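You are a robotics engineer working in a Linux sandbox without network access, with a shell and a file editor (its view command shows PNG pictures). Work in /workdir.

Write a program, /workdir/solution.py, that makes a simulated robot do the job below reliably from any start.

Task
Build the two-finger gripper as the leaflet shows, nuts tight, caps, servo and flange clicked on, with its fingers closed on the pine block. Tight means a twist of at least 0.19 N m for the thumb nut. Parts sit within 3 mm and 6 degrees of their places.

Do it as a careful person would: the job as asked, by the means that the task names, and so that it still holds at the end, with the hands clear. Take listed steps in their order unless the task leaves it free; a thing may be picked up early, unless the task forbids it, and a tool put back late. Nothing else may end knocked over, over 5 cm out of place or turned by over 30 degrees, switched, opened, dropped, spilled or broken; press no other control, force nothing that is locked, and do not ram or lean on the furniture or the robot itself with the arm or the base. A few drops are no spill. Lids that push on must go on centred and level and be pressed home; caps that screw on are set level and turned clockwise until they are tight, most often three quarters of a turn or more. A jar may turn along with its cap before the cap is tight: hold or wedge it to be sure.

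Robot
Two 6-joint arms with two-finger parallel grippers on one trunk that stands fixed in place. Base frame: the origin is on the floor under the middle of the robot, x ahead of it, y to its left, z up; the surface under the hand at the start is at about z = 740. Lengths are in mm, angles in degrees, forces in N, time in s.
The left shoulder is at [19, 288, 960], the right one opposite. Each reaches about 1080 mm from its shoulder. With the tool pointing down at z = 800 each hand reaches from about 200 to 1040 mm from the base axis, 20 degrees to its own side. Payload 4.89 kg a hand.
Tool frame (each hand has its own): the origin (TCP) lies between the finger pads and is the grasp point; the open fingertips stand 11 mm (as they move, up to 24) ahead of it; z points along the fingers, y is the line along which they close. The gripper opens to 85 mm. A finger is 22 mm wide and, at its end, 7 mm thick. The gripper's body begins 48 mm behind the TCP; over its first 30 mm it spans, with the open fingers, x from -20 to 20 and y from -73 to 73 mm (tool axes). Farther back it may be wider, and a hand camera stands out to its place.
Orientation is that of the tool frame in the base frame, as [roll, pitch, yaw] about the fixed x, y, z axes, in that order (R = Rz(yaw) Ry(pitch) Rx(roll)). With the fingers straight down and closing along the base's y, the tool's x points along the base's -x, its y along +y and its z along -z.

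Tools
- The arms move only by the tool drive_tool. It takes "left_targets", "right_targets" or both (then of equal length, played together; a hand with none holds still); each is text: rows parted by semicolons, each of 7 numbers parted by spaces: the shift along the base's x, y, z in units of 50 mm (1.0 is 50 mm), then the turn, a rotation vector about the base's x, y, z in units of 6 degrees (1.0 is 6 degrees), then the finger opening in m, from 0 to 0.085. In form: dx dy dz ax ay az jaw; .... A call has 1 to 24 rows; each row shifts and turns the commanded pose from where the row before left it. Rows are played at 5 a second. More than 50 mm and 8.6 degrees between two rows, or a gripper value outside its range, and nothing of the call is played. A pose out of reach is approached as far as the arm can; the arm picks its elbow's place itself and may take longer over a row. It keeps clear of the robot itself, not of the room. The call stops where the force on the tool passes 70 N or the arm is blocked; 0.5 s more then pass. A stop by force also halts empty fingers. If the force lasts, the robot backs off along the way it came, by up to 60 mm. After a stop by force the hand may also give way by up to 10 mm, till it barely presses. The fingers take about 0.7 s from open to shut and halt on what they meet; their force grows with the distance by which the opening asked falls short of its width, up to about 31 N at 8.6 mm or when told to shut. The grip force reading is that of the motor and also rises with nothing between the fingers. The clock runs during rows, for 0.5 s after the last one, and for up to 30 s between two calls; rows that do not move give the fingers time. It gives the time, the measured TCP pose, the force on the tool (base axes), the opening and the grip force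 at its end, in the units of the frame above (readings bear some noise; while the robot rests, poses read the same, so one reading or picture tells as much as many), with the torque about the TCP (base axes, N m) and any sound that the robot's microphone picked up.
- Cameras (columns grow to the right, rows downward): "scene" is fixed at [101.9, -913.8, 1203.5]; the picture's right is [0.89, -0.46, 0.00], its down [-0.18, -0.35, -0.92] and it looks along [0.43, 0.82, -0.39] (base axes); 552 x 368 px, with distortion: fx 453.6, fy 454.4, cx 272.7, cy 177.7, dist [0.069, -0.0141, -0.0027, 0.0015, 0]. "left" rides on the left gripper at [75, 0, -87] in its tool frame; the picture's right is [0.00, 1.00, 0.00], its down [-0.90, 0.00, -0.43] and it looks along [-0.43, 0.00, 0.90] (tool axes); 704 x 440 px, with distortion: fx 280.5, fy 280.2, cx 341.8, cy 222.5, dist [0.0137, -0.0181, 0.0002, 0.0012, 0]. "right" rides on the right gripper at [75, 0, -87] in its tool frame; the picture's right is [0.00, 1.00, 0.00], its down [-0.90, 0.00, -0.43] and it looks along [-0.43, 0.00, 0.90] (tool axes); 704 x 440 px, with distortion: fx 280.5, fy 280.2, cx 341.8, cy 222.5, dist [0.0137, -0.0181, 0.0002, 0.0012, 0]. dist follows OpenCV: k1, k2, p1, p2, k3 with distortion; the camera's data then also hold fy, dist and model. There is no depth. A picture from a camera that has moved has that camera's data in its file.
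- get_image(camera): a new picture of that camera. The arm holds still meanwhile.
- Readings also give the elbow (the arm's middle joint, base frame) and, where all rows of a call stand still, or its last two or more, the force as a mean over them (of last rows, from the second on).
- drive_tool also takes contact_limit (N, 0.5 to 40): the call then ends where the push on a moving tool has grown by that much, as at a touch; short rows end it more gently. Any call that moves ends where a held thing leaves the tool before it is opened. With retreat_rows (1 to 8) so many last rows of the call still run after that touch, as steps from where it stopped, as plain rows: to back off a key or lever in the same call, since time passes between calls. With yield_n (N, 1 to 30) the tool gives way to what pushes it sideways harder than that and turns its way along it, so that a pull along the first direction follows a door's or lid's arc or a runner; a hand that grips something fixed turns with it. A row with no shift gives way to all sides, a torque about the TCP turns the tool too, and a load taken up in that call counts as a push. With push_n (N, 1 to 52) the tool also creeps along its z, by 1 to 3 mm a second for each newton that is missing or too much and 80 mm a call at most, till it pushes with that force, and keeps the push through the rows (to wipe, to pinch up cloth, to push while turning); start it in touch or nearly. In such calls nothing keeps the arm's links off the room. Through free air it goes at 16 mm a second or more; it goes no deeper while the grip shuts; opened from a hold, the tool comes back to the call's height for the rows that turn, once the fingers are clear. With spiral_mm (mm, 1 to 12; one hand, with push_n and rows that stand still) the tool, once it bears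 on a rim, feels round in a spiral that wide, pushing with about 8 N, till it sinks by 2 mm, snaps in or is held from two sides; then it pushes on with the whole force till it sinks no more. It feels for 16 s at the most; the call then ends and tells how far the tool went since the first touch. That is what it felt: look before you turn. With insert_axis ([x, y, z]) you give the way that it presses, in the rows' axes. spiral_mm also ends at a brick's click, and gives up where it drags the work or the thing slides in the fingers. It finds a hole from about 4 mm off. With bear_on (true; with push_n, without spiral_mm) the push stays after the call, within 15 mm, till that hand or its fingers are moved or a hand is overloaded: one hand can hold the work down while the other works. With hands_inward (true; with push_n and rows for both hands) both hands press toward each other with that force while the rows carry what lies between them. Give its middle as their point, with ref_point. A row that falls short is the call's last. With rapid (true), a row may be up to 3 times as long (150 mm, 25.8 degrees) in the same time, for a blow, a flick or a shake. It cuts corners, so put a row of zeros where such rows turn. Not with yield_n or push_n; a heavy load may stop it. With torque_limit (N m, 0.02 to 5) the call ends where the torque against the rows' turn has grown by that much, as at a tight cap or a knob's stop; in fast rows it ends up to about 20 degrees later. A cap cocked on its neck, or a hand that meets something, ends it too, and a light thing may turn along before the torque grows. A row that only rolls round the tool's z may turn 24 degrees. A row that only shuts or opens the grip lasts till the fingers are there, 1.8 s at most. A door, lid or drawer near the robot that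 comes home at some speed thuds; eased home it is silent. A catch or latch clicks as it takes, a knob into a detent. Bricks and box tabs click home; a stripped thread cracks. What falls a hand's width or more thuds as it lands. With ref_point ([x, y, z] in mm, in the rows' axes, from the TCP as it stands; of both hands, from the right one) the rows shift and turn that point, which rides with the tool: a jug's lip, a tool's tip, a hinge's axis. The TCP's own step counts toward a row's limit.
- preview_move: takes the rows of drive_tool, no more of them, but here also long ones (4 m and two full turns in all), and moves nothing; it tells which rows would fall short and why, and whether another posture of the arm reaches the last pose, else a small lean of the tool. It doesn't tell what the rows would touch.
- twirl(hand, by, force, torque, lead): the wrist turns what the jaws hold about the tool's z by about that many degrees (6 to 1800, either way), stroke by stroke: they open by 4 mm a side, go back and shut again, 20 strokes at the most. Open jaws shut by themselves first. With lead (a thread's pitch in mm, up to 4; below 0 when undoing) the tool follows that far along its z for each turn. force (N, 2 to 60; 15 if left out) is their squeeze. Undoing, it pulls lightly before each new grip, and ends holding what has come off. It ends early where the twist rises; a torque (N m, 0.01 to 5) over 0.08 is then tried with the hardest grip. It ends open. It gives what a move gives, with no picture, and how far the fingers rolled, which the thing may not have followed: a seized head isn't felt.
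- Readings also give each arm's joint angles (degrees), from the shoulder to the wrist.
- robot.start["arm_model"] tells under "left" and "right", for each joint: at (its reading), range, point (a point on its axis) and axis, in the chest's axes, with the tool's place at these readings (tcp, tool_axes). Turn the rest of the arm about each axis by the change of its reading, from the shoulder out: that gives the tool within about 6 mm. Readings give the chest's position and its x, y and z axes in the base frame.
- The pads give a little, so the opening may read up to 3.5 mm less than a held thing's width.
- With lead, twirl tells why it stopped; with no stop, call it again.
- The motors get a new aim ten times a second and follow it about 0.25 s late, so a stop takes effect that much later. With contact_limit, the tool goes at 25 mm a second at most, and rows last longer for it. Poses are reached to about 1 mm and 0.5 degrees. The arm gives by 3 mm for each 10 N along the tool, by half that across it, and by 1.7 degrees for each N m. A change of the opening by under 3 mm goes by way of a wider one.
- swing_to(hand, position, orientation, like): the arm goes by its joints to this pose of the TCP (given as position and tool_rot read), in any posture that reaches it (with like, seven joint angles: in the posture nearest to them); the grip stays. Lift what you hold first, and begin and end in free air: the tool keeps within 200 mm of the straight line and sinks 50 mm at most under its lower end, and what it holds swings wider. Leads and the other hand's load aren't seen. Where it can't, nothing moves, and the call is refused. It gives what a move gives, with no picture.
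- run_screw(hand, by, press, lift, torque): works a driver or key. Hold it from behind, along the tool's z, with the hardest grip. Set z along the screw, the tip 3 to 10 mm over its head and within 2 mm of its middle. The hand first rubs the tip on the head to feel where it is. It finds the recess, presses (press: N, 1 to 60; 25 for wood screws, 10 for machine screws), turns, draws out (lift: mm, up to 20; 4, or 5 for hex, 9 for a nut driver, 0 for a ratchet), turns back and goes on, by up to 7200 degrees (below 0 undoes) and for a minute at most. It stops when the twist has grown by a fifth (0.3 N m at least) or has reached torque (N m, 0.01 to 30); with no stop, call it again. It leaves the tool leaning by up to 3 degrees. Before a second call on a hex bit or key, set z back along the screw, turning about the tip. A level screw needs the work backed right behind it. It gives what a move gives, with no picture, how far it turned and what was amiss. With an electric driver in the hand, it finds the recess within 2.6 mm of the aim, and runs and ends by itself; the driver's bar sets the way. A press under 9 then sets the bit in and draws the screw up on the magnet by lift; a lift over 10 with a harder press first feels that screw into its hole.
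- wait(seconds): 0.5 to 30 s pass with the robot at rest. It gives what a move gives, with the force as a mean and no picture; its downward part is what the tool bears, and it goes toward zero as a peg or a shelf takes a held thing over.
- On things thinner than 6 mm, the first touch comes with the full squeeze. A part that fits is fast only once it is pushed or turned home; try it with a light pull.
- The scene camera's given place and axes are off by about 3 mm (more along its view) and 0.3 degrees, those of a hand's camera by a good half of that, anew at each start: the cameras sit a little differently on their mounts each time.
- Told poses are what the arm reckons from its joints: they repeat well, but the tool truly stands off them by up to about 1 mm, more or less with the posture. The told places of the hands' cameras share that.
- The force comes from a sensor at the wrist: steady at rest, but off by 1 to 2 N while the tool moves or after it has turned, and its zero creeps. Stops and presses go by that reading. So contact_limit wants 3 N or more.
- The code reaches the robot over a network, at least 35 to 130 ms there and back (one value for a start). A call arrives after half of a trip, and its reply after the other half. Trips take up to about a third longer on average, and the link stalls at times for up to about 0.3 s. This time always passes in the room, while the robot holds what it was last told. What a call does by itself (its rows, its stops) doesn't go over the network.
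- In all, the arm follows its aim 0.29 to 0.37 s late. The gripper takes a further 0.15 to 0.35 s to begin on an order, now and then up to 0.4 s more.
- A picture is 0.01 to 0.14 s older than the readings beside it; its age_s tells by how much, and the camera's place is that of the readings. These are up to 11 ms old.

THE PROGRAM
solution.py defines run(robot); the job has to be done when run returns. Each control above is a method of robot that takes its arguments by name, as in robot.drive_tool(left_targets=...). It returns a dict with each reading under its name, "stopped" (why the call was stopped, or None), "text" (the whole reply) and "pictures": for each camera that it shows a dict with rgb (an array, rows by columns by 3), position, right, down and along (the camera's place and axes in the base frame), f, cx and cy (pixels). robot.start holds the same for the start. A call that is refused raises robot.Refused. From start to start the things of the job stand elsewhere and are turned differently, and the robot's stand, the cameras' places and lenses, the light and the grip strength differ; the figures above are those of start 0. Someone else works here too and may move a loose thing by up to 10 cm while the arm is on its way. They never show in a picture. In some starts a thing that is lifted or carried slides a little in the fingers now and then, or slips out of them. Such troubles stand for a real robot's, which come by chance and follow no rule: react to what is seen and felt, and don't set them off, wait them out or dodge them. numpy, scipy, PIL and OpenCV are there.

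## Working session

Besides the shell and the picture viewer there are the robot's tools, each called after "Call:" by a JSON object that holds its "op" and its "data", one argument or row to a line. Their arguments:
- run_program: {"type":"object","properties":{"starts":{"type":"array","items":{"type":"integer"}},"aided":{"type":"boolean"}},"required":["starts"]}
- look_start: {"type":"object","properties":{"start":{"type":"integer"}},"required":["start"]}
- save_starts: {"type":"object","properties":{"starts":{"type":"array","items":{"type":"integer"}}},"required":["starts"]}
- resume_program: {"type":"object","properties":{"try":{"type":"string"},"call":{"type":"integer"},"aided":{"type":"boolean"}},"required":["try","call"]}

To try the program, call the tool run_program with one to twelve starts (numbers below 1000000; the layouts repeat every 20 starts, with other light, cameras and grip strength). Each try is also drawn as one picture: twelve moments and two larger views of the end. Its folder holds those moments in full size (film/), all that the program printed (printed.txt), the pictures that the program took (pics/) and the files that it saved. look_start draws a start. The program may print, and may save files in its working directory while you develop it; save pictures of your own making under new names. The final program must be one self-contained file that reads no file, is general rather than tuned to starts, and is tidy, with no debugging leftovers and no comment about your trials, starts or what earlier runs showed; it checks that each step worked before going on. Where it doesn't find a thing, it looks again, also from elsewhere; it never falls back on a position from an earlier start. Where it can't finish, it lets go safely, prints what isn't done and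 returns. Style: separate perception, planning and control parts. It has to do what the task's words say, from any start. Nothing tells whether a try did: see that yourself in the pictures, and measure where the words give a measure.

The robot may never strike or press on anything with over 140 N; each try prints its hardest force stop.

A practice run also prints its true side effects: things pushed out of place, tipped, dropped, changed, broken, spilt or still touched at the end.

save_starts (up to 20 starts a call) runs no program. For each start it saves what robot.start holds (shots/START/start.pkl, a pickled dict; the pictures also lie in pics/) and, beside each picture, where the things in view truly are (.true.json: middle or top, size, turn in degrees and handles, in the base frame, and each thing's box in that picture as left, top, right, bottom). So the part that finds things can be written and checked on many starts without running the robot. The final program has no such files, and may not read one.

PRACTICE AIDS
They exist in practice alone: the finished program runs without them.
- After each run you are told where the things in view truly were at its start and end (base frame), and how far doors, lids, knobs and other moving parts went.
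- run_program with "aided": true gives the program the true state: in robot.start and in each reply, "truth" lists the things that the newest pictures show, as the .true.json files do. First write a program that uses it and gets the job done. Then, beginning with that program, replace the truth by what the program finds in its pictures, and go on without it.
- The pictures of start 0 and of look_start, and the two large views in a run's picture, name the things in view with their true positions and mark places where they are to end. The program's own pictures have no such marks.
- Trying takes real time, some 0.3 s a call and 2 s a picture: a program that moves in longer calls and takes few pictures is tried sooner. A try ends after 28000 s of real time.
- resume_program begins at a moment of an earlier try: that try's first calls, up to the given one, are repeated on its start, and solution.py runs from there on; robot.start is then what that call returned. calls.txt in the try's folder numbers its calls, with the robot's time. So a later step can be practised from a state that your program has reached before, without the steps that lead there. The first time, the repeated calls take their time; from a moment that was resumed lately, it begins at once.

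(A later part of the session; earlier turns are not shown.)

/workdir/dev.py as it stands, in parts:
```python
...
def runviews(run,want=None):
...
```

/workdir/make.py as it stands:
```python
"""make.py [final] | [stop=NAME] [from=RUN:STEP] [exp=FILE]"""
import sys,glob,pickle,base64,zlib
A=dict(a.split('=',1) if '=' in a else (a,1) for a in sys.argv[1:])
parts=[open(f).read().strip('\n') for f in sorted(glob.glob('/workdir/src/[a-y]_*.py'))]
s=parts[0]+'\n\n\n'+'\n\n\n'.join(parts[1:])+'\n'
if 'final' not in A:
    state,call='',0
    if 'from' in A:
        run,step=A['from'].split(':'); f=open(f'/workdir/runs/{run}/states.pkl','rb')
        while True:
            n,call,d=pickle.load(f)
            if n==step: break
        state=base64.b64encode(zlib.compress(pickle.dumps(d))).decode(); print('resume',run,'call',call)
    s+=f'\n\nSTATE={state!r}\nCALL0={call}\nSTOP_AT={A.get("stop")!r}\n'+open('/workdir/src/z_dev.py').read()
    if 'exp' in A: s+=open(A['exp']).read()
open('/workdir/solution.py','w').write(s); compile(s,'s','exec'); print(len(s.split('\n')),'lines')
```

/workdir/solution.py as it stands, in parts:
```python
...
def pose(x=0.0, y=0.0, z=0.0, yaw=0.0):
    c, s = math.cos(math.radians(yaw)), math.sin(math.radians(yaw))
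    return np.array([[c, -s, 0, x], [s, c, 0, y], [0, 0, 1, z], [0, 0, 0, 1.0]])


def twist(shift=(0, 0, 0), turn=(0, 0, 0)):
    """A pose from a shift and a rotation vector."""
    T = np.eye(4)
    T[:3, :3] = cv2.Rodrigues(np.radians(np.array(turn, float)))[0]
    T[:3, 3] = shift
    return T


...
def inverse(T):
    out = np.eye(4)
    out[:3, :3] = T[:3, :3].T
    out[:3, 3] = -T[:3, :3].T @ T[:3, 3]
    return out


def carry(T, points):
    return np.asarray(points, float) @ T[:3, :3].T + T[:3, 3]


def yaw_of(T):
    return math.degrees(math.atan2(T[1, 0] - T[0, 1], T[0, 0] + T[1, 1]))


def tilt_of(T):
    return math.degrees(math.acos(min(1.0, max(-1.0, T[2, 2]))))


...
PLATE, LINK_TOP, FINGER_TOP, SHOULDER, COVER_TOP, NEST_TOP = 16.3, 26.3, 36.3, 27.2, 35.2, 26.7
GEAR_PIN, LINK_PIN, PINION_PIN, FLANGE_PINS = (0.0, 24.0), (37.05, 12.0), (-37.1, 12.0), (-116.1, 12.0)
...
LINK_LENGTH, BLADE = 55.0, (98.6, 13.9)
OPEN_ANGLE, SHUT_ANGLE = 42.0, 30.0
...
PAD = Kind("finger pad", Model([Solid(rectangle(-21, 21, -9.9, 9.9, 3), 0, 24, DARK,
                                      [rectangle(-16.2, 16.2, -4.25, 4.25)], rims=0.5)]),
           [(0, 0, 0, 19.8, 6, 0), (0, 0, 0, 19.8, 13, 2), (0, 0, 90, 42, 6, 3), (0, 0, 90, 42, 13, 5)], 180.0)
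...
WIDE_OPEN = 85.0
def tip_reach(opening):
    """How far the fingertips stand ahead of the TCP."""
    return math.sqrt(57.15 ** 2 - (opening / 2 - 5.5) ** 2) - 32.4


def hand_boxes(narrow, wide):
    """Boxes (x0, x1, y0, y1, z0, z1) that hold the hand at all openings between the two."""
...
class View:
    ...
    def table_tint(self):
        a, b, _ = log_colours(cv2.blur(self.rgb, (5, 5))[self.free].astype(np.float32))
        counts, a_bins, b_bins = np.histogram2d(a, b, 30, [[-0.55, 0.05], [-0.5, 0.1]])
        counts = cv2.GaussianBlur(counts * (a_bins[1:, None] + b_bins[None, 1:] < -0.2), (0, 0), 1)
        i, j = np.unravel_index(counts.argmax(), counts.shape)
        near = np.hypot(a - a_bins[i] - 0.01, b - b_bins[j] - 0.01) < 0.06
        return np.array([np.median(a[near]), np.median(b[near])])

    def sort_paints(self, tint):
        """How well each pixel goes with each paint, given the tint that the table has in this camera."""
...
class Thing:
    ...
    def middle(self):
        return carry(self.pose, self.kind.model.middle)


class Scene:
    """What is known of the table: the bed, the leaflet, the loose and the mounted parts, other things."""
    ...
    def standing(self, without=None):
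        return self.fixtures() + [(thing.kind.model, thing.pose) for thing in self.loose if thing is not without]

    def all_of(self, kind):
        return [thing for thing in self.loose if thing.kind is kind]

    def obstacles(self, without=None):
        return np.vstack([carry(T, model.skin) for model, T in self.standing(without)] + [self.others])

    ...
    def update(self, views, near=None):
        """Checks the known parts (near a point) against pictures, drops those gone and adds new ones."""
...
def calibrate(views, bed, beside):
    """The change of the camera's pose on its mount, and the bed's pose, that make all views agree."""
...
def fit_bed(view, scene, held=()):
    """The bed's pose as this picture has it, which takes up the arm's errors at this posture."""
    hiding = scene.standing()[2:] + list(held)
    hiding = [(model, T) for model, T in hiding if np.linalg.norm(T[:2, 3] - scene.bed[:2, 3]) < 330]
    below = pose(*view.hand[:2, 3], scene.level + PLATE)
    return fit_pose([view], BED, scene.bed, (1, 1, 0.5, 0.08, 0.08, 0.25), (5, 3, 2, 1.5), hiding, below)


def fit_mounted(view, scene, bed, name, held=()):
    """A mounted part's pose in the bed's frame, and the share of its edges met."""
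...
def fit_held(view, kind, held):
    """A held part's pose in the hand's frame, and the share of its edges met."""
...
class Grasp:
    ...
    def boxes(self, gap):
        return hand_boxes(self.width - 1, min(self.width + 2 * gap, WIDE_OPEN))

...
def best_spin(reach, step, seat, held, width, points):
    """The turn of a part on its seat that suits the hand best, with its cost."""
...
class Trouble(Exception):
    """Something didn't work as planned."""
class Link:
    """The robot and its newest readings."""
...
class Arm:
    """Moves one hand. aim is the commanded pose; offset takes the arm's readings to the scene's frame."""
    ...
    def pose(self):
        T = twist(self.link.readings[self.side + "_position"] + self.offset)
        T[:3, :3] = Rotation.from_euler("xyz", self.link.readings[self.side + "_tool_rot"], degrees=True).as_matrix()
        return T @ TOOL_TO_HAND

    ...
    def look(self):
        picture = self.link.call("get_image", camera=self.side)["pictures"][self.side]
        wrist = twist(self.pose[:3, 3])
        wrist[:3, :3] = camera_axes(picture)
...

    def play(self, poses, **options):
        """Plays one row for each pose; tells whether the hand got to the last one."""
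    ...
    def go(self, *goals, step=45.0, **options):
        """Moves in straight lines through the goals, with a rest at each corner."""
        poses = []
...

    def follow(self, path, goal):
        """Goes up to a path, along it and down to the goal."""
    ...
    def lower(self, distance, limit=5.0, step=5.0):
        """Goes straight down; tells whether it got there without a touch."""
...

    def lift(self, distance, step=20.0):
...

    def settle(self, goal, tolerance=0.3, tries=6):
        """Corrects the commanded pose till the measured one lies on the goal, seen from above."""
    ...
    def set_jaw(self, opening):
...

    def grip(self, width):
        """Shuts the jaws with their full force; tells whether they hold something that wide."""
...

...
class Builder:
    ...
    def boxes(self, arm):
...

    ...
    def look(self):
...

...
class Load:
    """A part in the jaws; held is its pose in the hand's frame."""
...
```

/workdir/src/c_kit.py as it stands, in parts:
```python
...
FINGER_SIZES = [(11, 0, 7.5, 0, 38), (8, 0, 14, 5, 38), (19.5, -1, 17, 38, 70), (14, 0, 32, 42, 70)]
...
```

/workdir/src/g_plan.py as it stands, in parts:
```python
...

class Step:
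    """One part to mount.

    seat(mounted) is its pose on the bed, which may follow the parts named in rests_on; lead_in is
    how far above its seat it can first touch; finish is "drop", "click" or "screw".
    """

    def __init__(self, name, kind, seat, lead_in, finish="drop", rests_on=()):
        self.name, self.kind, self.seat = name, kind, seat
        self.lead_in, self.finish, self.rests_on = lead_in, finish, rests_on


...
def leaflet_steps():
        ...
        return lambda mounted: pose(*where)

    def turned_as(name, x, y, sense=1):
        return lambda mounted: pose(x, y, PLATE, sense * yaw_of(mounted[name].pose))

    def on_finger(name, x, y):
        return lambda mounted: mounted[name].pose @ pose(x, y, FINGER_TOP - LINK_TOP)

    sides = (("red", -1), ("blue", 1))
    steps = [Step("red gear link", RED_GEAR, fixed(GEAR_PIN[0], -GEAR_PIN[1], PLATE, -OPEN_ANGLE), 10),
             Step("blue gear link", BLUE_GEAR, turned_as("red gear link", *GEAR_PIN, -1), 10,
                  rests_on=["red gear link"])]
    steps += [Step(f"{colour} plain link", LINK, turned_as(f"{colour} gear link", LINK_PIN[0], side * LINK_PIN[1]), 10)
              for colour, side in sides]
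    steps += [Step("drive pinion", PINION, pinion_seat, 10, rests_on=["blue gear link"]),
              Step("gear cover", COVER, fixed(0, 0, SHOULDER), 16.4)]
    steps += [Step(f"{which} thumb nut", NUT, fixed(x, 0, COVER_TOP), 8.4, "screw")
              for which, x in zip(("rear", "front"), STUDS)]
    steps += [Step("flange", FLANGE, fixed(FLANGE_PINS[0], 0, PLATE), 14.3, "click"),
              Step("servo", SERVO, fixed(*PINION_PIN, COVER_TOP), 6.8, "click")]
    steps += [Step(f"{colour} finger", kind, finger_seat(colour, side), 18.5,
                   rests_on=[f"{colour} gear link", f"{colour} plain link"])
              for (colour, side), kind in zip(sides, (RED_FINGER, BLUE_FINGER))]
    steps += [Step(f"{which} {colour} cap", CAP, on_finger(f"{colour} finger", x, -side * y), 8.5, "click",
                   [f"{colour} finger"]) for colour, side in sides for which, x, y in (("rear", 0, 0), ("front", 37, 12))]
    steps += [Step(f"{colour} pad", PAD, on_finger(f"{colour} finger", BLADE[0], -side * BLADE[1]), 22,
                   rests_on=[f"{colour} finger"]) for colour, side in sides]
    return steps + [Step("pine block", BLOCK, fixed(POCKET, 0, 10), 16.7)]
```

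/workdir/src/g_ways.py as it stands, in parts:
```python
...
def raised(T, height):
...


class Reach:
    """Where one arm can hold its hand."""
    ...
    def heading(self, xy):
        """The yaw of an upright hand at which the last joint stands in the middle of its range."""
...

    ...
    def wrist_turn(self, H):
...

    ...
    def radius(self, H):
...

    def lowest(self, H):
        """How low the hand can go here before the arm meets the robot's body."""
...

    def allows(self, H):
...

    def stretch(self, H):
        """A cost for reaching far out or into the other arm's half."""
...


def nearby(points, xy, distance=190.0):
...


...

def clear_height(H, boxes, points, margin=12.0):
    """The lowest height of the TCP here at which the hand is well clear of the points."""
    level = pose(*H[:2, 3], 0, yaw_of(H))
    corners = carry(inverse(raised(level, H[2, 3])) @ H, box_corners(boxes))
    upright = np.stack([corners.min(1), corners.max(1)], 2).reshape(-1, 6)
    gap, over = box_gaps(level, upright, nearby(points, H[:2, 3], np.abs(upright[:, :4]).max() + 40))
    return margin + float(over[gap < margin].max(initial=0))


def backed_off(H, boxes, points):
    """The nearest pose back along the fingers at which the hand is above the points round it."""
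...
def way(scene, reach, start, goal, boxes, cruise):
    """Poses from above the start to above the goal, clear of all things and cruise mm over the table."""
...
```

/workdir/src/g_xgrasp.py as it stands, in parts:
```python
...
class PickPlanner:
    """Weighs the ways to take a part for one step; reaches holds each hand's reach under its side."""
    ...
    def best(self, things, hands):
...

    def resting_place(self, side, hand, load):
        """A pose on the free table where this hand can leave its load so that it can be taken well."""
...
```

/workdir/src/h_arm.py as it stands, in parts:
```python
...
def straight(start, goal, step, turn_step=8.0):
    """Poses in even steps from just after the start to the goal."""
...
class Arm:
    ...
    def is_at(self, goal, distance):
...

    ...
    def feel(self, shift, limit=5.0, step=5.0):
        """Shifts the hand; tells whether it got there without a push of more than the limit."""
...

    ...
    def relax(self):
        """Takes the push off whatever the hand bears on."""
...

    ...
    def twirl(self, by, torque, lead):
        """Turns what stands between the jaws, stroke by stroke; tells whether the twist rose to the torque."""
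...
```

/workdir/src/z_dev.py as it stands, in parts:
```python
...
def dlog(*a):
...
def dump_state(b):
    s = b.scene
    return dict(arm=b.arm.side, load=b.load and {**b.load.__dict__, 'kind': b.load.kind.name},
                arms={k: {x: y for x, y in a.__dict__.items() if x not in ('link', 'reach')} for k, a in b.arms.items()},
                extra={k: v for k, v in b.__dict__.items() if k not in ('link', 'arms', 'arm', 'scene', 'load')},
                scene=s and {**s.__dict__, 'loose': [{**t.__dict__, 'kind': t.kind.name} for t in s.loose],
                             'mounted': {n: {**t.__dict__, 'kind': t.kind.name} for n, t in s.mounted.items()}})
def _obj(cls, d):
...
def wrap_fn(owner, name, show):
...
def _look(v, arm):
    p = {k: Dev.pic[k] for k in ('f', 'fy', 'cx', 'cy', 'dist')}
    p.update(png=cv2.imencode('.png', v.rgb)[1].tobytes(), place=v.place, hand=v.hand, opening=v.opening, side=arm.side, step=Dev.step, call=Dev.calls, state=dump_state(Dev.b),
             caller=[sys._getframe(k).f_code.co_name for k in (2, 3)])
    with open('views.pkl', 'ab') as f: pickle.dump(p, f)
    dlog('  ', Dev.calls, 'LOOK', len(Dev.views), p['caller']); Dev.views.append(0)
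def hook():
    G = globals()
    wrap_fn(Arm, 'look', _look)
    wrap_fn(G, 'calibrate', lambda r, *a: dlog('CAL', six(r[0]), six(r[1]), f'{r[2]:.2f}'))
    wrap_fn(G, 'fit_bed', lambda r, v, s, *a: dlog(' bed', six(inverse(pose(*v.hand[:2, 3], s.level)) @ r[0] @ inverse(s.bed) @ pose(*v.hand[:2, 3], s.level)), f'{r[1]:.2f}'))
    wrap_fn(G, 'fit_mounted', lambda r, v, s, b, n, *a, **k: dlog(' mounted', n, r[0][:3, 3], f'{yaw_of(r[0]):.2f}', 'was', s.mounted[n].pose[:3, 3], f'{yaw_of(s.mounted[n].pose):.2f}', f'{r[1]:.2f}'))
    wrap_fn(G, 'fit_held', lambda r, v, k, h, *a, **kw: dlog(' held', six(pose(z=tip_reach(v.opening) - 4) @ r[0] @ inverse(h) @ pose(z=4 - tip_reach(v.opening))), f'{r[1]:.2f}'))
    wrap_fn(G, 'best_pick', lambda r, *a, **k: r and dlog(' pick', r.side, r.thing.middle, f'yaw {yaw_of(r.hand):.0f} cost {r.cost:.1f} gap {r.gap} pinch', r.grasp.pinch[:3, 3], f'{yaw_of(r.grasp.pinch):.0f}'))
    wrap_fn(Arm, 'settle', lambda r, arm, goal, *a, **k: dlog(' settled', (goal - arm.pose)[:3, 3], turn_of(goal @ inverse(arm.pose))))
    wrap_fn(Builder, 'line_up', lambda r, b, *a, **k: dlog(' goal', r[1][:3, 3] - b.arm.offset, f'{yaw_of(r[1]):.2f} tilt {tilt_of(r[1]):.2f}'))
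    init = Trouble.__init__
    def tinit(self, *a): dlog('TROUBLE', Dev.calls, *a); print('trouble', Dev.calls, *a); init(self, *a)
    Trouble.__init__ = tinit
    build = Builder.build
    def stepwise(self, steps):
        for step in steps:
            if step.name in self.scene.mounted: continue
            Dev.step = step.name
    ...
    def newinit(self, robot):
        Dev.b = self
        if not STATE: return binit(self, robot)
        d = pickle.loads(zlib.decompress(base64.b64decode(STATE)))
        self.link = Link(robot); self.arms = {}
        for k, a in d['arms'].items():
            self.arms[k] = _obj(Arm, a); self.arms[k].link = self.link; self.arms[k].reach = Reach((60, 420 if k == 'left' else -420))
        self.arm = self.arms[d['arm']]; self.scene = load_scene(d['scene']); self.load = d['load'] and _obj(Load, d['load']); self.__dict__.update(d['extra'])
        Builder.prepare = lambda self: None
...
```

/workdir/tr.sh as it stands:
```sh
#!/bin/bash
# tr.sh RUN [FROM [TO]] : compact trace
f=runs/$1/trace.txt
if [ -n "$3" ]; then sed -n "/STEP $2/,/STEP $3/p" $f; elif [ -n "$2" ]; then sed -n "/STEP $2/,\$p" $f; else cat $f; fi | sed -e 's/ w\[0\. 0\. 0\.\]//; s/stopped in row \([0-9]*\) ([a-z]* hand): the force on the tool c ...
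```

```bash
cd /workdir && cat > src/i_build.py <<'EOF'
# ======================================================================================
# Control: both arms at the table
# ======================================================================================

class Workplace:
    """Both arms and what they know of the table; arm is the one at work."""

    TABLE_GUESS, SURVEY_HEIGHT = 740.0, 320.0
    SURVEY_SPOTS = ((675, 170), (410, 170), (410, 520), (675, 520))

    def __init__(self, robot):
        self.link = Link(robot)
        self.arms = {side: Arm(self.link, side) for side in ("left", "right")}
        self.arm = self.arms["right"]
        self.scene = None

    @property
    def reaches(self):
        return {side: arm.reach for side, arm in self.arms.items()}

    def travel(self, goal, stay_clear=False, arm=None):
        """Takes a hand over all things to the goal; with stay_clear it stops short where they are near."""
        arm = arm or self.arm
        step, cruise = (24, 12) if arm.load else (45, 110)
        if stay_clear:
            clear = max(clear_height(goal, arm.boxes, self.scene.obstacles(), 10), arm.reach.lowest(goal))
            goal = raised(goal, max(0.0, clear - goal[2, 3]))
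        for _ in range(2):
            if arm.follow(way(self.scene, arm.reach, arm.aim, goal, arm.boxes, cruise), goal, step):
                return
        raise Trouble(f"the {arm.side} hand didn't get where it was sent")

    def park(self, arm):
        spot = arm.reach.base + (400, arm.reach.side * 200)
        goal = pose(*spot, self.scene.level + 300, arm.reach.heading(spot))
        if np.linalg.norm(goal[:3, 3] - arm.aim[:3, 3]) > 20:
            self.travel(goal, arm=arm)

    def use(self, side):
        for arm in self.arms.values():
            if arm.side != side:
                self.park(arm)
        self.arm = self.arms[side]
        return self.arm

    def look_from(self, goal):
        self.arm.jaw = WIDE_OPEN
        self.travel(goal, stay_clear=True)
        return self.arm.look()

    def look_down(self, x, y, height, yaw=0.0):
        """A picture from over a point, by the hand that gets there."""
        goal = pose(x, y, self.scene.level + height, yaw)
        if not (self.arm.reach.allows(goal) and y * self.arm.reach.side > -150):
            self.use("left" if y > 0 else "right")
        return self.look_from(goal)

    def look_round(self, point, height=70.0):
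        """Pictures of a point from three sides."""
        if self.arm.reach.stretch(pose(*point)) > 4 or self.arm.reach.radius(pose(*point)) < Reach.NEAREST:
            self.use(min(self.arms, key=lambda side: self.arms[side].reach.stretch(pose(*point))))
        reach = self.arm.reach
        turns = sorted((-120, 0, 120), reverse=reach.wrist_turn(self.arm.aim) > 0)
        return [self.look_from(pose(*point[:2], point[2] + height, reach.heading(point) + turn) @ pose(-15))
                for turn in turns]

    def prepare(self):
        """Looks over the table, gauges each hand and its camera at the bed, and finds the parts."""
        views = {arm: self.survey(arm) for arm in self.arms.values()}
        self.scene = Scene(sum(views.values(), []), self.TABLE_GUESS)
        beds = {}
        for arm in self.arms.values():
            self.use(arm.side)
            change, beds[arm] = self.gauge(arm)
            arm.mount = arm.mount @ change
            for view in views[arm]:
                view.place = view.place @ change
        bed = beds[self.arm]
        for arm in self.arms.values():
            arm.offset = carry(bed, (20, 0, 0)) - carry(beds[arm], (20, 0, 0))
            arm.aim = twist(arm.offset) @ arm.aim
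            for view in views[arm]:
                view.place, view.hand = twist(arm.offset) @ view.place, twist(arm.offset) @ view.hand
        self.scene = Scene(sum(views.values(), []), bed[2, 3])
        self.scene.bed = bed

    def survey(self, arm):
        height, views = self.TABLE_GUESS + self.SURVEY_HEIGHT, []
        arm.jaw = WIDE_OPEN
        arm.lift(height - arm.aim[2, 3], 45)
        for x, y in self.SURVEY_SPOTS:
            arm.go(pose(x, arm.reach.side * y, height))
            views.append(arm.look())
        arm.tint = np.median([view.table_tint() for view in views], 0)
        for view in views:
            view.sort_paints(arm.tint)
        return views

    def gauge(self, arm):
        """Touches the bed's plate for its height, then looks at it from four sides."""
        scene = self.scene
        spot = scene.bed @ pose(-45, -22, PLATE + tip_reach(0))
        spot = min((spot, spot @ pose(yaw=180)), key=lambda H: abs(arm.reach.wrist_turn(H)))
        arm.jaw = 0.0
        self.travel(raised(spot, 45))
        if arm.lower(65, 4):
            raise Trouble("the bed wasn't felt where it was seen")
        arm.lift(3)
        arm.lower(8, 3.5, 1)
        bed = raised(scene.bed, arm.pose[2, 3] - spot[2, 3])
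        arm.lift(45)
        views = []
        for turn, x in ((-125, 50), (-40, -30), (45, 60), (130, -20)):
            at = carry(bed, (x, 0, 85))
            views.append(self.look_from(pose(*at, arm.reach.heading(at) + turn)))
        change, bed, support = calibrate(views, bed, scene.standing()[2:])
        if support < 0.4:
            raise Trouble(f"the {arm.side} camera couldn't be gauged on the bed")
        return change, bed


# ======================================================================================
# Control: the job
# ======================================================================================

class Builder(Workplace):
    TRIES = 7
    SEATED = 1.5
    NUT_LEAD, NUT_TORQUE = 1.25, 0.3

    # ---------------------------------------------------------------- taking a part

    def search(self, kind, around=None):
        """Looks for a part from above: round the place where it was, then all over the table."""
        side = self.arm.reach.side
        spots = [(x, sign * y) for sign in (side, -side) for x, y in self.SURVEY_SPOTS]
        if around is not None:
            spots.insert(0, (min(max(around[0] + 20, 400), 780), around[1]))
        for x, y in spots:
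            self.scene.update([self.look_down(x, y, self.SURVEY_HEIGHT - 40)])
            if self.scene.all_of(kind):
                return
        raise Trouble(f"no {kind.name} was found")

    def approach(self, step, planner):
        """Brings an open hand over a part of the step's kind, seen just now; gives the pick."""
        scene, lost_at = self.scene, None
        for _ in range(5):
            if not scene.all_of(step.kind):
                self.search(step.kind, lost_at)
            pick = planner.best(scene.all_of(step.kind), {side: arm.aim for side, arm in self.arms.items()})
            if pick is None:
                raise Trouble(f"no hand reaches the {step.kind.name}")
            arm, lost_at = self.use(pick.side), pick.thing.middle
            scene.update([self.look_from(pick.hand @ pose(z=55))], lost_at)
            if pick.thing in scene.loose:
                closer = planner.best([pick.thing], {arm.side: arm.aim})
                if closer is not None and closer.cost < pick.cost + 20:
                    return closer
        raise Trouble(f"the {step.kind.name} wasn't seen from close by")

    def take(self, pick):
        arm, scene, grasp, thing = self.arm, self.scene, pick.grasp, pick.thing
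        opening = arm.jaw = min(grasp.width + 2 * pick.gap, WIDE_OPEN)
        back, axis = backed_off(pick.hand, grasp.boxes(pick.gap), scene.obstacles()), pick.hand[:3, 2]
        self.travel(back)
        arm.settle(back, axis, [(0, 0, -20)], 0.8 if pick.gap > 4 else 0.6)
        arm.feel(axis * ((pick.hand - arm.pose)[:3, 3] @ axis))
        if not (arm.is_at(pick.hand, 3) and arm.grip(grasp.width)):
            arm.set_jaw(opening)
            arm.go(back, 20)
            raise Trouble(f"the {thing.kind.name} wasn't gripped")
        scene.loose.remove(thing)
        arm.load = Load(thing.kind, grasp.width, grasp.held(arm.pose, thing.pose))
        arm.lift(14, 7)
        self.check_hold(arm.look())

    def check_hold(self, view):
        load = self.arm.load
        load.held = fit_held(view, load.kind, load.held)[0]

    def let_go(self):
        """Opens the jaws and draws the hand back; gives the part as it was left."""
        arm, load = self.arm, self.arm.load
        arm.relax()
        thing = Thing(load.kind, arm.pose @ load.held)
        arm.set_jaw(load.width + RELEASE)
        self.draw_back(carry(thing.pose, load.kind.model.points))
        return thing

    def draw_back(self, points=()):
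        arm = self.arm
        arm.go(backed_off(arm.aim, arm.boxes, np.vstack([self.scene.obstacles(), *points])), 20)

    def put_down(self, planner):
        """Leaves the held part on a free spot of the table."""
        arm, scene = self.arm, self.scene
        T = planner.resting_place(arm.side, arm.aim, arm.load)
        if T is None:
            raise Trouble(f"there is no place to put the {arm.load.kind.name}")
        self.travel(raised(T @ inverse(arm.load.held), 14))
        arm.lower(16 if lowest_point(T, arm.load.kind) < scene.level + 0.5 else 14, 4, 3)
        thing = self.let_go()
        thing.pose = pose(*thing.middle[:2], scene.level, yaw_of(thing.pose)) @ pose(*-thing.kind.model.middle[:2])
        scene.loose.append(thing)

    def fetch(self, step, planner):
        """Takes a part so that it can be mounted, if need be after setting it down another way."""
        for _ in range(5):
            pick = self.approach(step, planner)
            self.take(pick)
            if pick.direct:
                return
            self.put_down(planner)
        raise Trouble(f"the {step.kind.name} can't be taken so that it can be mounted")

    # ---------------------------------------------------------------- mounting it

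    def line_up(self, step, spin):
        """Looks at the held part and the bed; gives the hand's pose that seats the part."""
        arm, scene, load = self.arm, self.scene, self.arm.load
        view = arm.look()
        self.check_hold(view)
        held = [(load.kind.model, view.hand @ load.held)]
        bed = fit_bed(view, scene, held)[0]
        for name in step.rests_on:
            scene.mounted[name].pose = fit_mounted(view, scene, bed, name, held)[0]
        return bed @ step.seat(scene.mounted) @ pose(yaw=spin) @ inverse(load.held)

    def insert(self, step, goal):
        """Lowers the held part onto its seat, or a nut onto its thread; tells whether it got there."""
        arm, snaps = self.arm, self.link.snaps

        def gap():
            return arm.pose[2, 3] - goal[2, 3]

        def home():
            if step.finish == "screw":
                return gap() < step.lead_in - 0.4
            return gap() < self.SEATED and (step.finish == "drop" or self.link.snaps > snaps)

        above = raised(goal, step.lead_in + 3)
        arm.go(above)
        arm.settle(above, UP, carry(arm.load.held, step.kind.model.bores), 0.45)
        arm.lower(gap() + 4, 7, 2)
        for force in {"drop": (15,), "click": (15, 28), "screw": ()}[step.finish]:
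            if not home():
                arm.lower(max(gap(), 0) + 0.4 * force, force, 1.5)
                arm.relax()
        return home() or step.finish == "screw" and gap() < step.lead_in + 1

    def screw_down(self, step):
        arm, width = self.arm, self.arm.load.width
        arm.relax()
        if not any(arm.twirl(1800, self.NUT_TORQUE, self.NUT_LEAD) for _ in range(5)):
            raise Trouble(f"the {step.name} doesn't get tight")
        if arm.reach.wrist_turn(arm.pose) < -120:
            arm.go(arm.aim @ pose(yaw=45))
        arm.grip(width)
        loose = arm.play(straight(arm.aim, arm.aim @ pose(yaw=-20), 1, 1), torque_limit=self.NUT_TORQUE)
        arm.set_jaw(width + RELEASE)
        self.draw_back()
        if loose:
            raise Trouble(f"the {step.name} isn't tight")

    def mount(self, step):
        arm, scene, load = self.arm, self.scene, self.arm.load
        seat = scene.bed @ step.seat(scene.mounted)
        spin = best_spin(arm.reach, step, seat, load.held, load.width, nearby(scene.obstacles(), seat[:2, 3], 260))[1]
        goal = seat @ pose(yaw=spin) @ inverse(load.held)
        self.travel(raised(goal, step.lead_in + 20))
        for _ in range(3):
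            arm.go(raised(goal, step.lead_in + 8), 5, contact_limit=12)
            goal = self.line_up(step, spin)
            if self.insert(step, goal):
                break
        else:
            arm.go(raised(goal, step.lead_in + 20), 5)
            raise Trouble(f"the {step.name} doesn't go home")
        scene.mounted[step.name] = Thing(step.kind, step.seat(scene.mounted) @ pose(yaw=spin))
        if step.finish == "screw":
            self.screw_down(step)
        else:
            self.let_go()
        view = self.look_from(raised(goal, 55))
        scene.mounted[step.name].pose = fit_mounted(view, scene, fit_bed(view, scene)[0], step.name)[0]

    def recover(self, slip):
        self.arm.jaw = WIDE_OPEN
        self.arm.lift(max(60, self.scene.level + 140 - self.arm.aim[2, 3]), 30)
        views = [self.look_down(min(max(slip.site[0] + 10, 380), 780), slip.site[1], 200)]
        views += self.look_round(np.append(slip.site[:2], self.scene.level + 30), 90)
        count = len(self.scene.all_of(slip.kind))
        self.scene.update(views, slip.site)
        if len(self.scene.all_of(slip.kind)) <= count:
            raise SystemExit

    def do(self, step):
        planner = PickPlanner(self.scene, self.reaches, step)
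        for _ in range(self.TRIES):
            try:
                if self.arm.load:
                    self.put_down(planner)
                self.fetch(step, planner)
                self.mount(step)
                return
            except Slip as slip:
                self.recover(slip)
            except Trouble as trouble:
                last = trouble
        raise last

    # ---------------------------------------------------------------- closing the fingers

    def push_finger(self, colour, side):
        scene = self.scene
        hand, path = finger_push(scene, self.reaches, colour, side)
        arm = self.use(hand)
        arm.jaw = 0.0
        back = backed_off(path[0], hand_boxes(0, 0), scene.obstacles())
        self.travel(back)
        arm.go(path[0], 5, contact_limit=5)
        arm.play(path[1:], contact_limit=8)
        arm.go(path[0], 5)
        arm.go(back, 20)

    def close_fingers(self):
        for colour, side in SIDES:
            self.push_finger(colour, side)
            view = self.look_from(raised(self.arm.aim, 40))

    def build(self, steps):
        for step in steps:
            self.do(step)


def run(robot):
    builder = Builder(robot)
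    try:
        builder.prepare()
        builder.build(leaflet_steps())
        builder.close_fingers()
        for arm in builder.arms.values():
            builder.park(arm)
    except Trouble as trouble:
        print(f"Not done: {trouble}.")
EOF
python - <<'EOF'
p='/workdir/src/g_plan.py'; s=open(p).read()
s=s.replace('''    sides = (("red", -1), ("blue", 1))
''','').replace("in sides","in SIDES").replace("zip(sides","zip(SIDES")
s=s.replace('''class Step:''','''SIDES = (("red", -1), ("blue", 1))


class Step:''')
s=s.replace('''                   [f"{colour} finger"]) for colour, side in SIDES for which, x, y in (("rear", 0, 0), ("front", 37, 12))]''','''                   [f"{colour} finger"])
              for colour, side in SIDES for which, x, y in (("rear", 0, 0), ("front", 37, 12))]''')
open(p,'w').write(s)
p='/workdir/src/g_ways.py'; s=open(p).read()
s=s.replace('''def clear_height(''','''def lowest_point(T, kind):
    return float(carry(T, kind.model.corners)[:, 2].min())


def clear_height(''')
s+='''

def finger_push(scene, reaches, colour, side):
    """The hand, and its poses, that push a finger's pad along its arc with shut jaws."""
    def behind_pad(angle, turn):
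        pivot = pose(GEAR_PIN[0], side * GEAR_PIN[1], 0, side * angle) @ pose(LINK_LENGTH)
        x, y = pivot[:2, 3] + (BLADE[0], side * (PAD.model.high[1] + FINGER_SIZES[0][0] - BLADE[1]))
        return scene.bed @ pose(x, y, FINGER_TOP + 7 + tip_reach(0), turn)

    start = side * yaw_of(scene.mounted[f"{colour} gear link"].pose) + 10
    options = [(reach.stretch(H) + abs(reach.wrist_turn(H)) / 30, hand, turn) for hand, reach in reaches.items()
               for turn in (90, -90) for H in [behind_pad(start, turn)] if reach.allows(H)]
    _, hand, turn = min(options)
    return hand, [behind_pad(angle, turn) for angle in np.linspace(start, SHUT_ANGLE - 10, 24)]
'''
open(p,'w').write(s)
p='/workdir/src/z_dev.py'; s=open(p).read()
s=s.replace("""    return dict(arm=b.arm.side, load=b.load and {**b.load.__dict__, 'kind': b.load.kind.name},
                arms={k: {x: y for x, y in a.__dict__.items() if x not in ('link', 'reach')} for k, a in b.arms.items()},""","""    return dict(arm=b.arm.side, load=b.arm.load and {**b.arm.load.__dict__, 'kind': b.arm.load.kind.name},
                arms={k: {x: y for x, y in a.__dict__.items() if x not in ('link', 'reach', 'load')} for k, a in b.arms.items()},""")
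s=s.replace("""    wrap_fn(G, 'best_pick', lambda r, *a, **k: r and dlog(' pick', r.side, r.thing.middle, f'yaw {yaw_of(r.hand):.0f} cost {r.cost:.1f} gap {r.gap} pinch', r.grasp.pinch[:3, 3], f'{yaw_of(r.grasp.pinch):.0f}'))""",
"""    wrap_fn(PickPlanner, 'best', lambda r, *a, **k: r and dlog(' pick', r.side, r.thing.middle, f'yaw {yaw_of(r.hand):.0f} tilt {tilt_of(r.hand):.0f} cost {r.cost:.1f} gap {r.gap} pinch', r.grasp.pinch[:3, 3], f'{yaw_of(r.grasp.pinch):.0f}', '' if r.direct else 'RELAY'))""")
s=s.replace("self.arms[k] = _obj(Arm, a);","self.arms[k] = _obj(Arm, a); self.arms[k].load = None;")
s=s.replace("self.load = d['load'] and _obj(Load, d['load']);","self.arm.load = d['load'] and _obj(Load, d['load']);")
s=s.replace("lambda r, b, *a, **k: dlog(' goal', r[1][:3, 3] - b.arm.offset, f'{yaw_of(r[1]):.2f} tilt {tilt_of(r[1]):.2f}')","lambda r, b, *a, **k: dlog(' goal', r[:3, 3] - b.arm.offset, f'{yaw_of(r):.2f} tilt {tilt_of(r):.2f}')")
s=s.replace("for k in (2, 3)])","for k in (2, 3, 4)])")
open(p,'w').write(s)
EOF
python make.py from=012_start2:end; python -m pyflakes solution.py 2>/dev/null | head
```

```text
resume 012_start2 call 535
1984 lines
```

Call:
{"op": "resume_program", "data": {
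  "try": "012_start2",
  "call": 535
}}

```text
start 2: the program ran to its end; ended at 1034 s after 15 calls; force stops 0; side effects: none; picture: runs/014_start2/film.png
truly, at the start (base frame, mm): blue gear link middle [836.0, 249.0, 754.0], turned -19.0 degrees; plain link middle [414.0, 3.0, 754.0], turned 24.0 degrees; blue finger middle [588.0, 257.0, 756.0], turned -67.0 degrees; finger pad middle [395.0, -95.0, 752.0], turned -25.0 degrees; red gear link middle [459.0, -535.0, 754.0], turned 65.0 degrees; plain link middle [732.0, -352.0, 754.0], turned 71.0 degrees; red finger middle [467.0, -375.0, 756.0], turned 69.0 degrees; finger pad middle [588.0, -393.0, 752.0], turned 104.0 degrees; drive pinion middle [535.0, -275.0, 752.0], turned -99.0 degrees; gear cover middle [648.0, 446.0, 747.0], turned -83.0 degrees; pine block middle [613.0, -481.0, 786.0], turned -170.0 degrees; pivot cap middle [412.0, 215.0, 748.0], turned 119.0 degrees; pivot cap middle [694.0, 237.0, 748.0], turned 35.0 degrees; thumb nut middle [493.0, 308.0, 749.0], turned -70.0 degrees; pivot cap middle [586.0, -277.0, 748.0], turned -18.0 degrees; pivot cap middle [400.0, -346.0, 748.0], turned 176.0 degrees
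truly, at the end (base frame, mm): blue gear link middle [629.0, -26.0, 770.0], turned -57.0 degrees; plain link middle [568.0, -70.0, 770.0], turned -123.0 degrees; blue finger middle [641.0, -110.0, 782.0], turned -92.0 degrees; finger pad middle [632.0, -155.0, 788.0], turned -91.0 degrees; red gear link middle [561.0, -25.0, 770.0], turned -124.0 degrees; plain link middle [621.0, -70.0, 770.0], turned -58.0 degrees; red finger middle [548.0, -110.0, 782.0], turned -88.0 degrees; finger pad middle [556.0, -154.0, 788.0], turned 91.0 degrees; drive pinion middle [607.0, 27.0, 768.0], turned -14.0 degrees; gear cover middle [595.0, 2.0, 774.0], turned -90.0 degrees; pine block middle [594.0, -175.0, 796.0], turned -90.0 degrees; pivot cap middle [540.0, -56.0, 784.0], turned 173.0 degrees; pivot cap middle [636.0, -94.0, 784.0], turned -35.0 degrees; thumb nut middle [595.0, 72.0, 787.0], turned 28.0 degrees; pivot cap middle [553.0, -93.0, 784.0], turned 7.0 degrees; pivot cap middle [649.0, -57.0, 784.0], turned -161.0 degrees
calls 550 step end real 1078
```

```bash
cd /workdir && W=230 ./tr.sh 014_start2; cat runs/014_start2/printed.txt | cut -c1-400
```

```text
STEP end call 535
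 536 t1004.9 r n15 d[-74.41 33.27 -60.81] w[ -0.93 0.8 -89.63] j0.0 -> [ 520.1 -143.3 826.7] y-0.1 F [1.3, 2.3, 0.1] o 0.0 19.8 
 537 t1006.5 r n4 d[ 0. 0. -20.] j0.0 {'cl': 5} -> [ 520. -143.2 806.7] y-0.1 F [-0.6, -0.5, 0.1] o 0.0 19.9 
 538 t1011.1 r n23 d[ 24.42 -17.75 0. ] j0.0 {'cl': 8} -> [ 535.9 -157.8 806.9] y0.0 F [-2.7, -0.3, -0.6] o 0.0 19.8 STOP r20 
 539 t1012.9 r n5 d[-16.49 14.11 0. ] j0.0 -> [ 519.4 -143.6 806.9] y0.0 F [0.1, -0.3, -0.8] o 0.0 19.8 
 540 t1013.8 r n1 d[ 0. 0. 20.] j0.0 -> [ 519.4 -143.6 826.7] y0.0 F [-0.2, 0.1, -1.0] o 0.0 20.3 
 541 t1015.6 r n5 d[ 0. 0. 40.] j85.0 -> [ 518.9 -143.6 867.1] y0.0 F [-0.2, 0.1, -0.9] o 85.3 0.1 
 542 LOOK 0 ['look_from', 'close_fingers', 'run']
 543 t1019.0 r n7 d[148.85 0.21 -40. ] j0.0 -> [ 668.6 -143.3 827. ] y0.0 F [0.0, 0.0, -0.8] o 0.0 29.0 
 544 t1020.6 r n4 d[ 0. 0. -20.] j0.0 {'cl': 5} -> [ 668.5 -143.1 806.9] y0.0 F [0.3, 0.1, 0.6] o 0.0 28.6 
 545 t1025.2 r n23 d[-24.81 -18.11 0. ] j0.0 {'cl': 8} -> [ 652. -157.9 807.4] y-0.1 F [1.9, -0.2, -0.9] o 0.0 26.2 STOP r20 
 546 t1027.0 r n5 d[16.9 14.51 0. ] j0.0 -> [ 668.3 -143.2 807.1] y-0.1 F [-0.6, -0.4, -0.9] o 0.0 28.8 
 547 t1028.0 r n1 d[ 0. 0. 20.] j0.0 -> [ 668.1 -143.2 826.6] y-0.1 F [-0.4, -0.2, -1.0] o 0.0 28.9 
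 548 t1029.8 r n5 d[ 0. 0. 40.] j85.0 -> [ 668.3 -142.8 866.8] y-0.1 F [0.0, 0.2, -1.1] o 85.3 0.1 
 549 LOOK 1 ['look_from', 'close_fingers', 'run']
 550 t1034.2 r n17 d[-208.63 -477.07 172.21] w[ 0. 0. -43.89] j85.0 -> [ 459.6 -620.3 1039.6] y-44.1 F [0.6, 1.3, -0.9] o 85.3 0.1 
calls 550 step end real 1078
```

View /workdir/runs/014_start2/film.png

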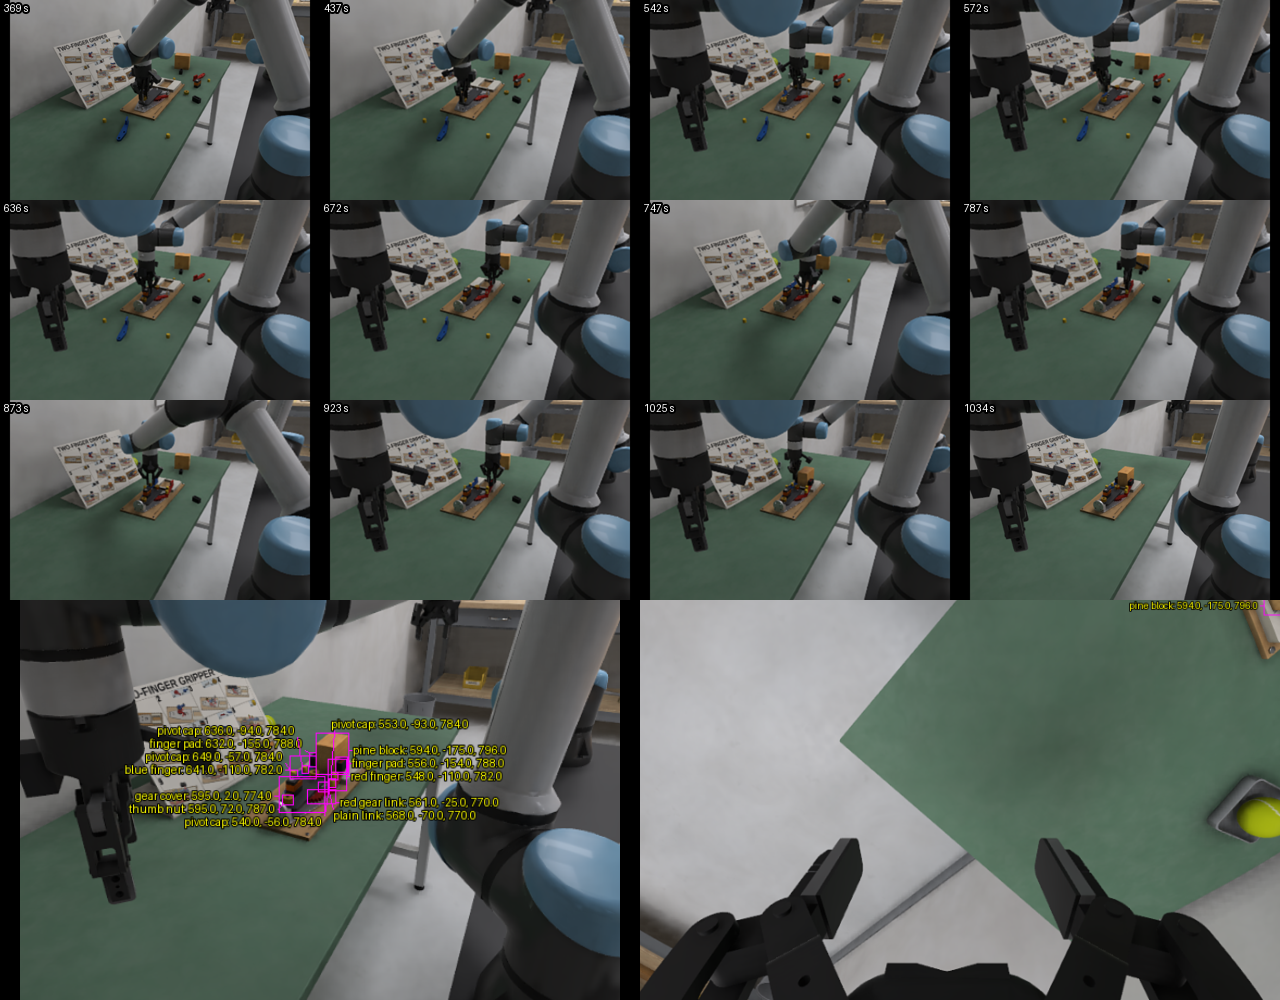

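```bash
cd /workdir
cat > t15.py <<'EOF'
from dev import *
V=runviews(sys.argv[1])
ims=[(255*(V[int(k)].rgb/255.)**.7).astype(np.uint8) for k in sys.argv[2:]]
while len(ims)%2: ims.append(ims[0]*0)
Image.fromarray(np.vstack([np.hstack(ims[k:k+2]) for k in range(0,len(ims),2)])).save('tmp/a.png')
EOF
python t15.py 014_start2 0 1; ls tmp/leaf*
```

```text
tmp/leaf0.png
tmp/leaf1.png
tmp/leaf2.png
```

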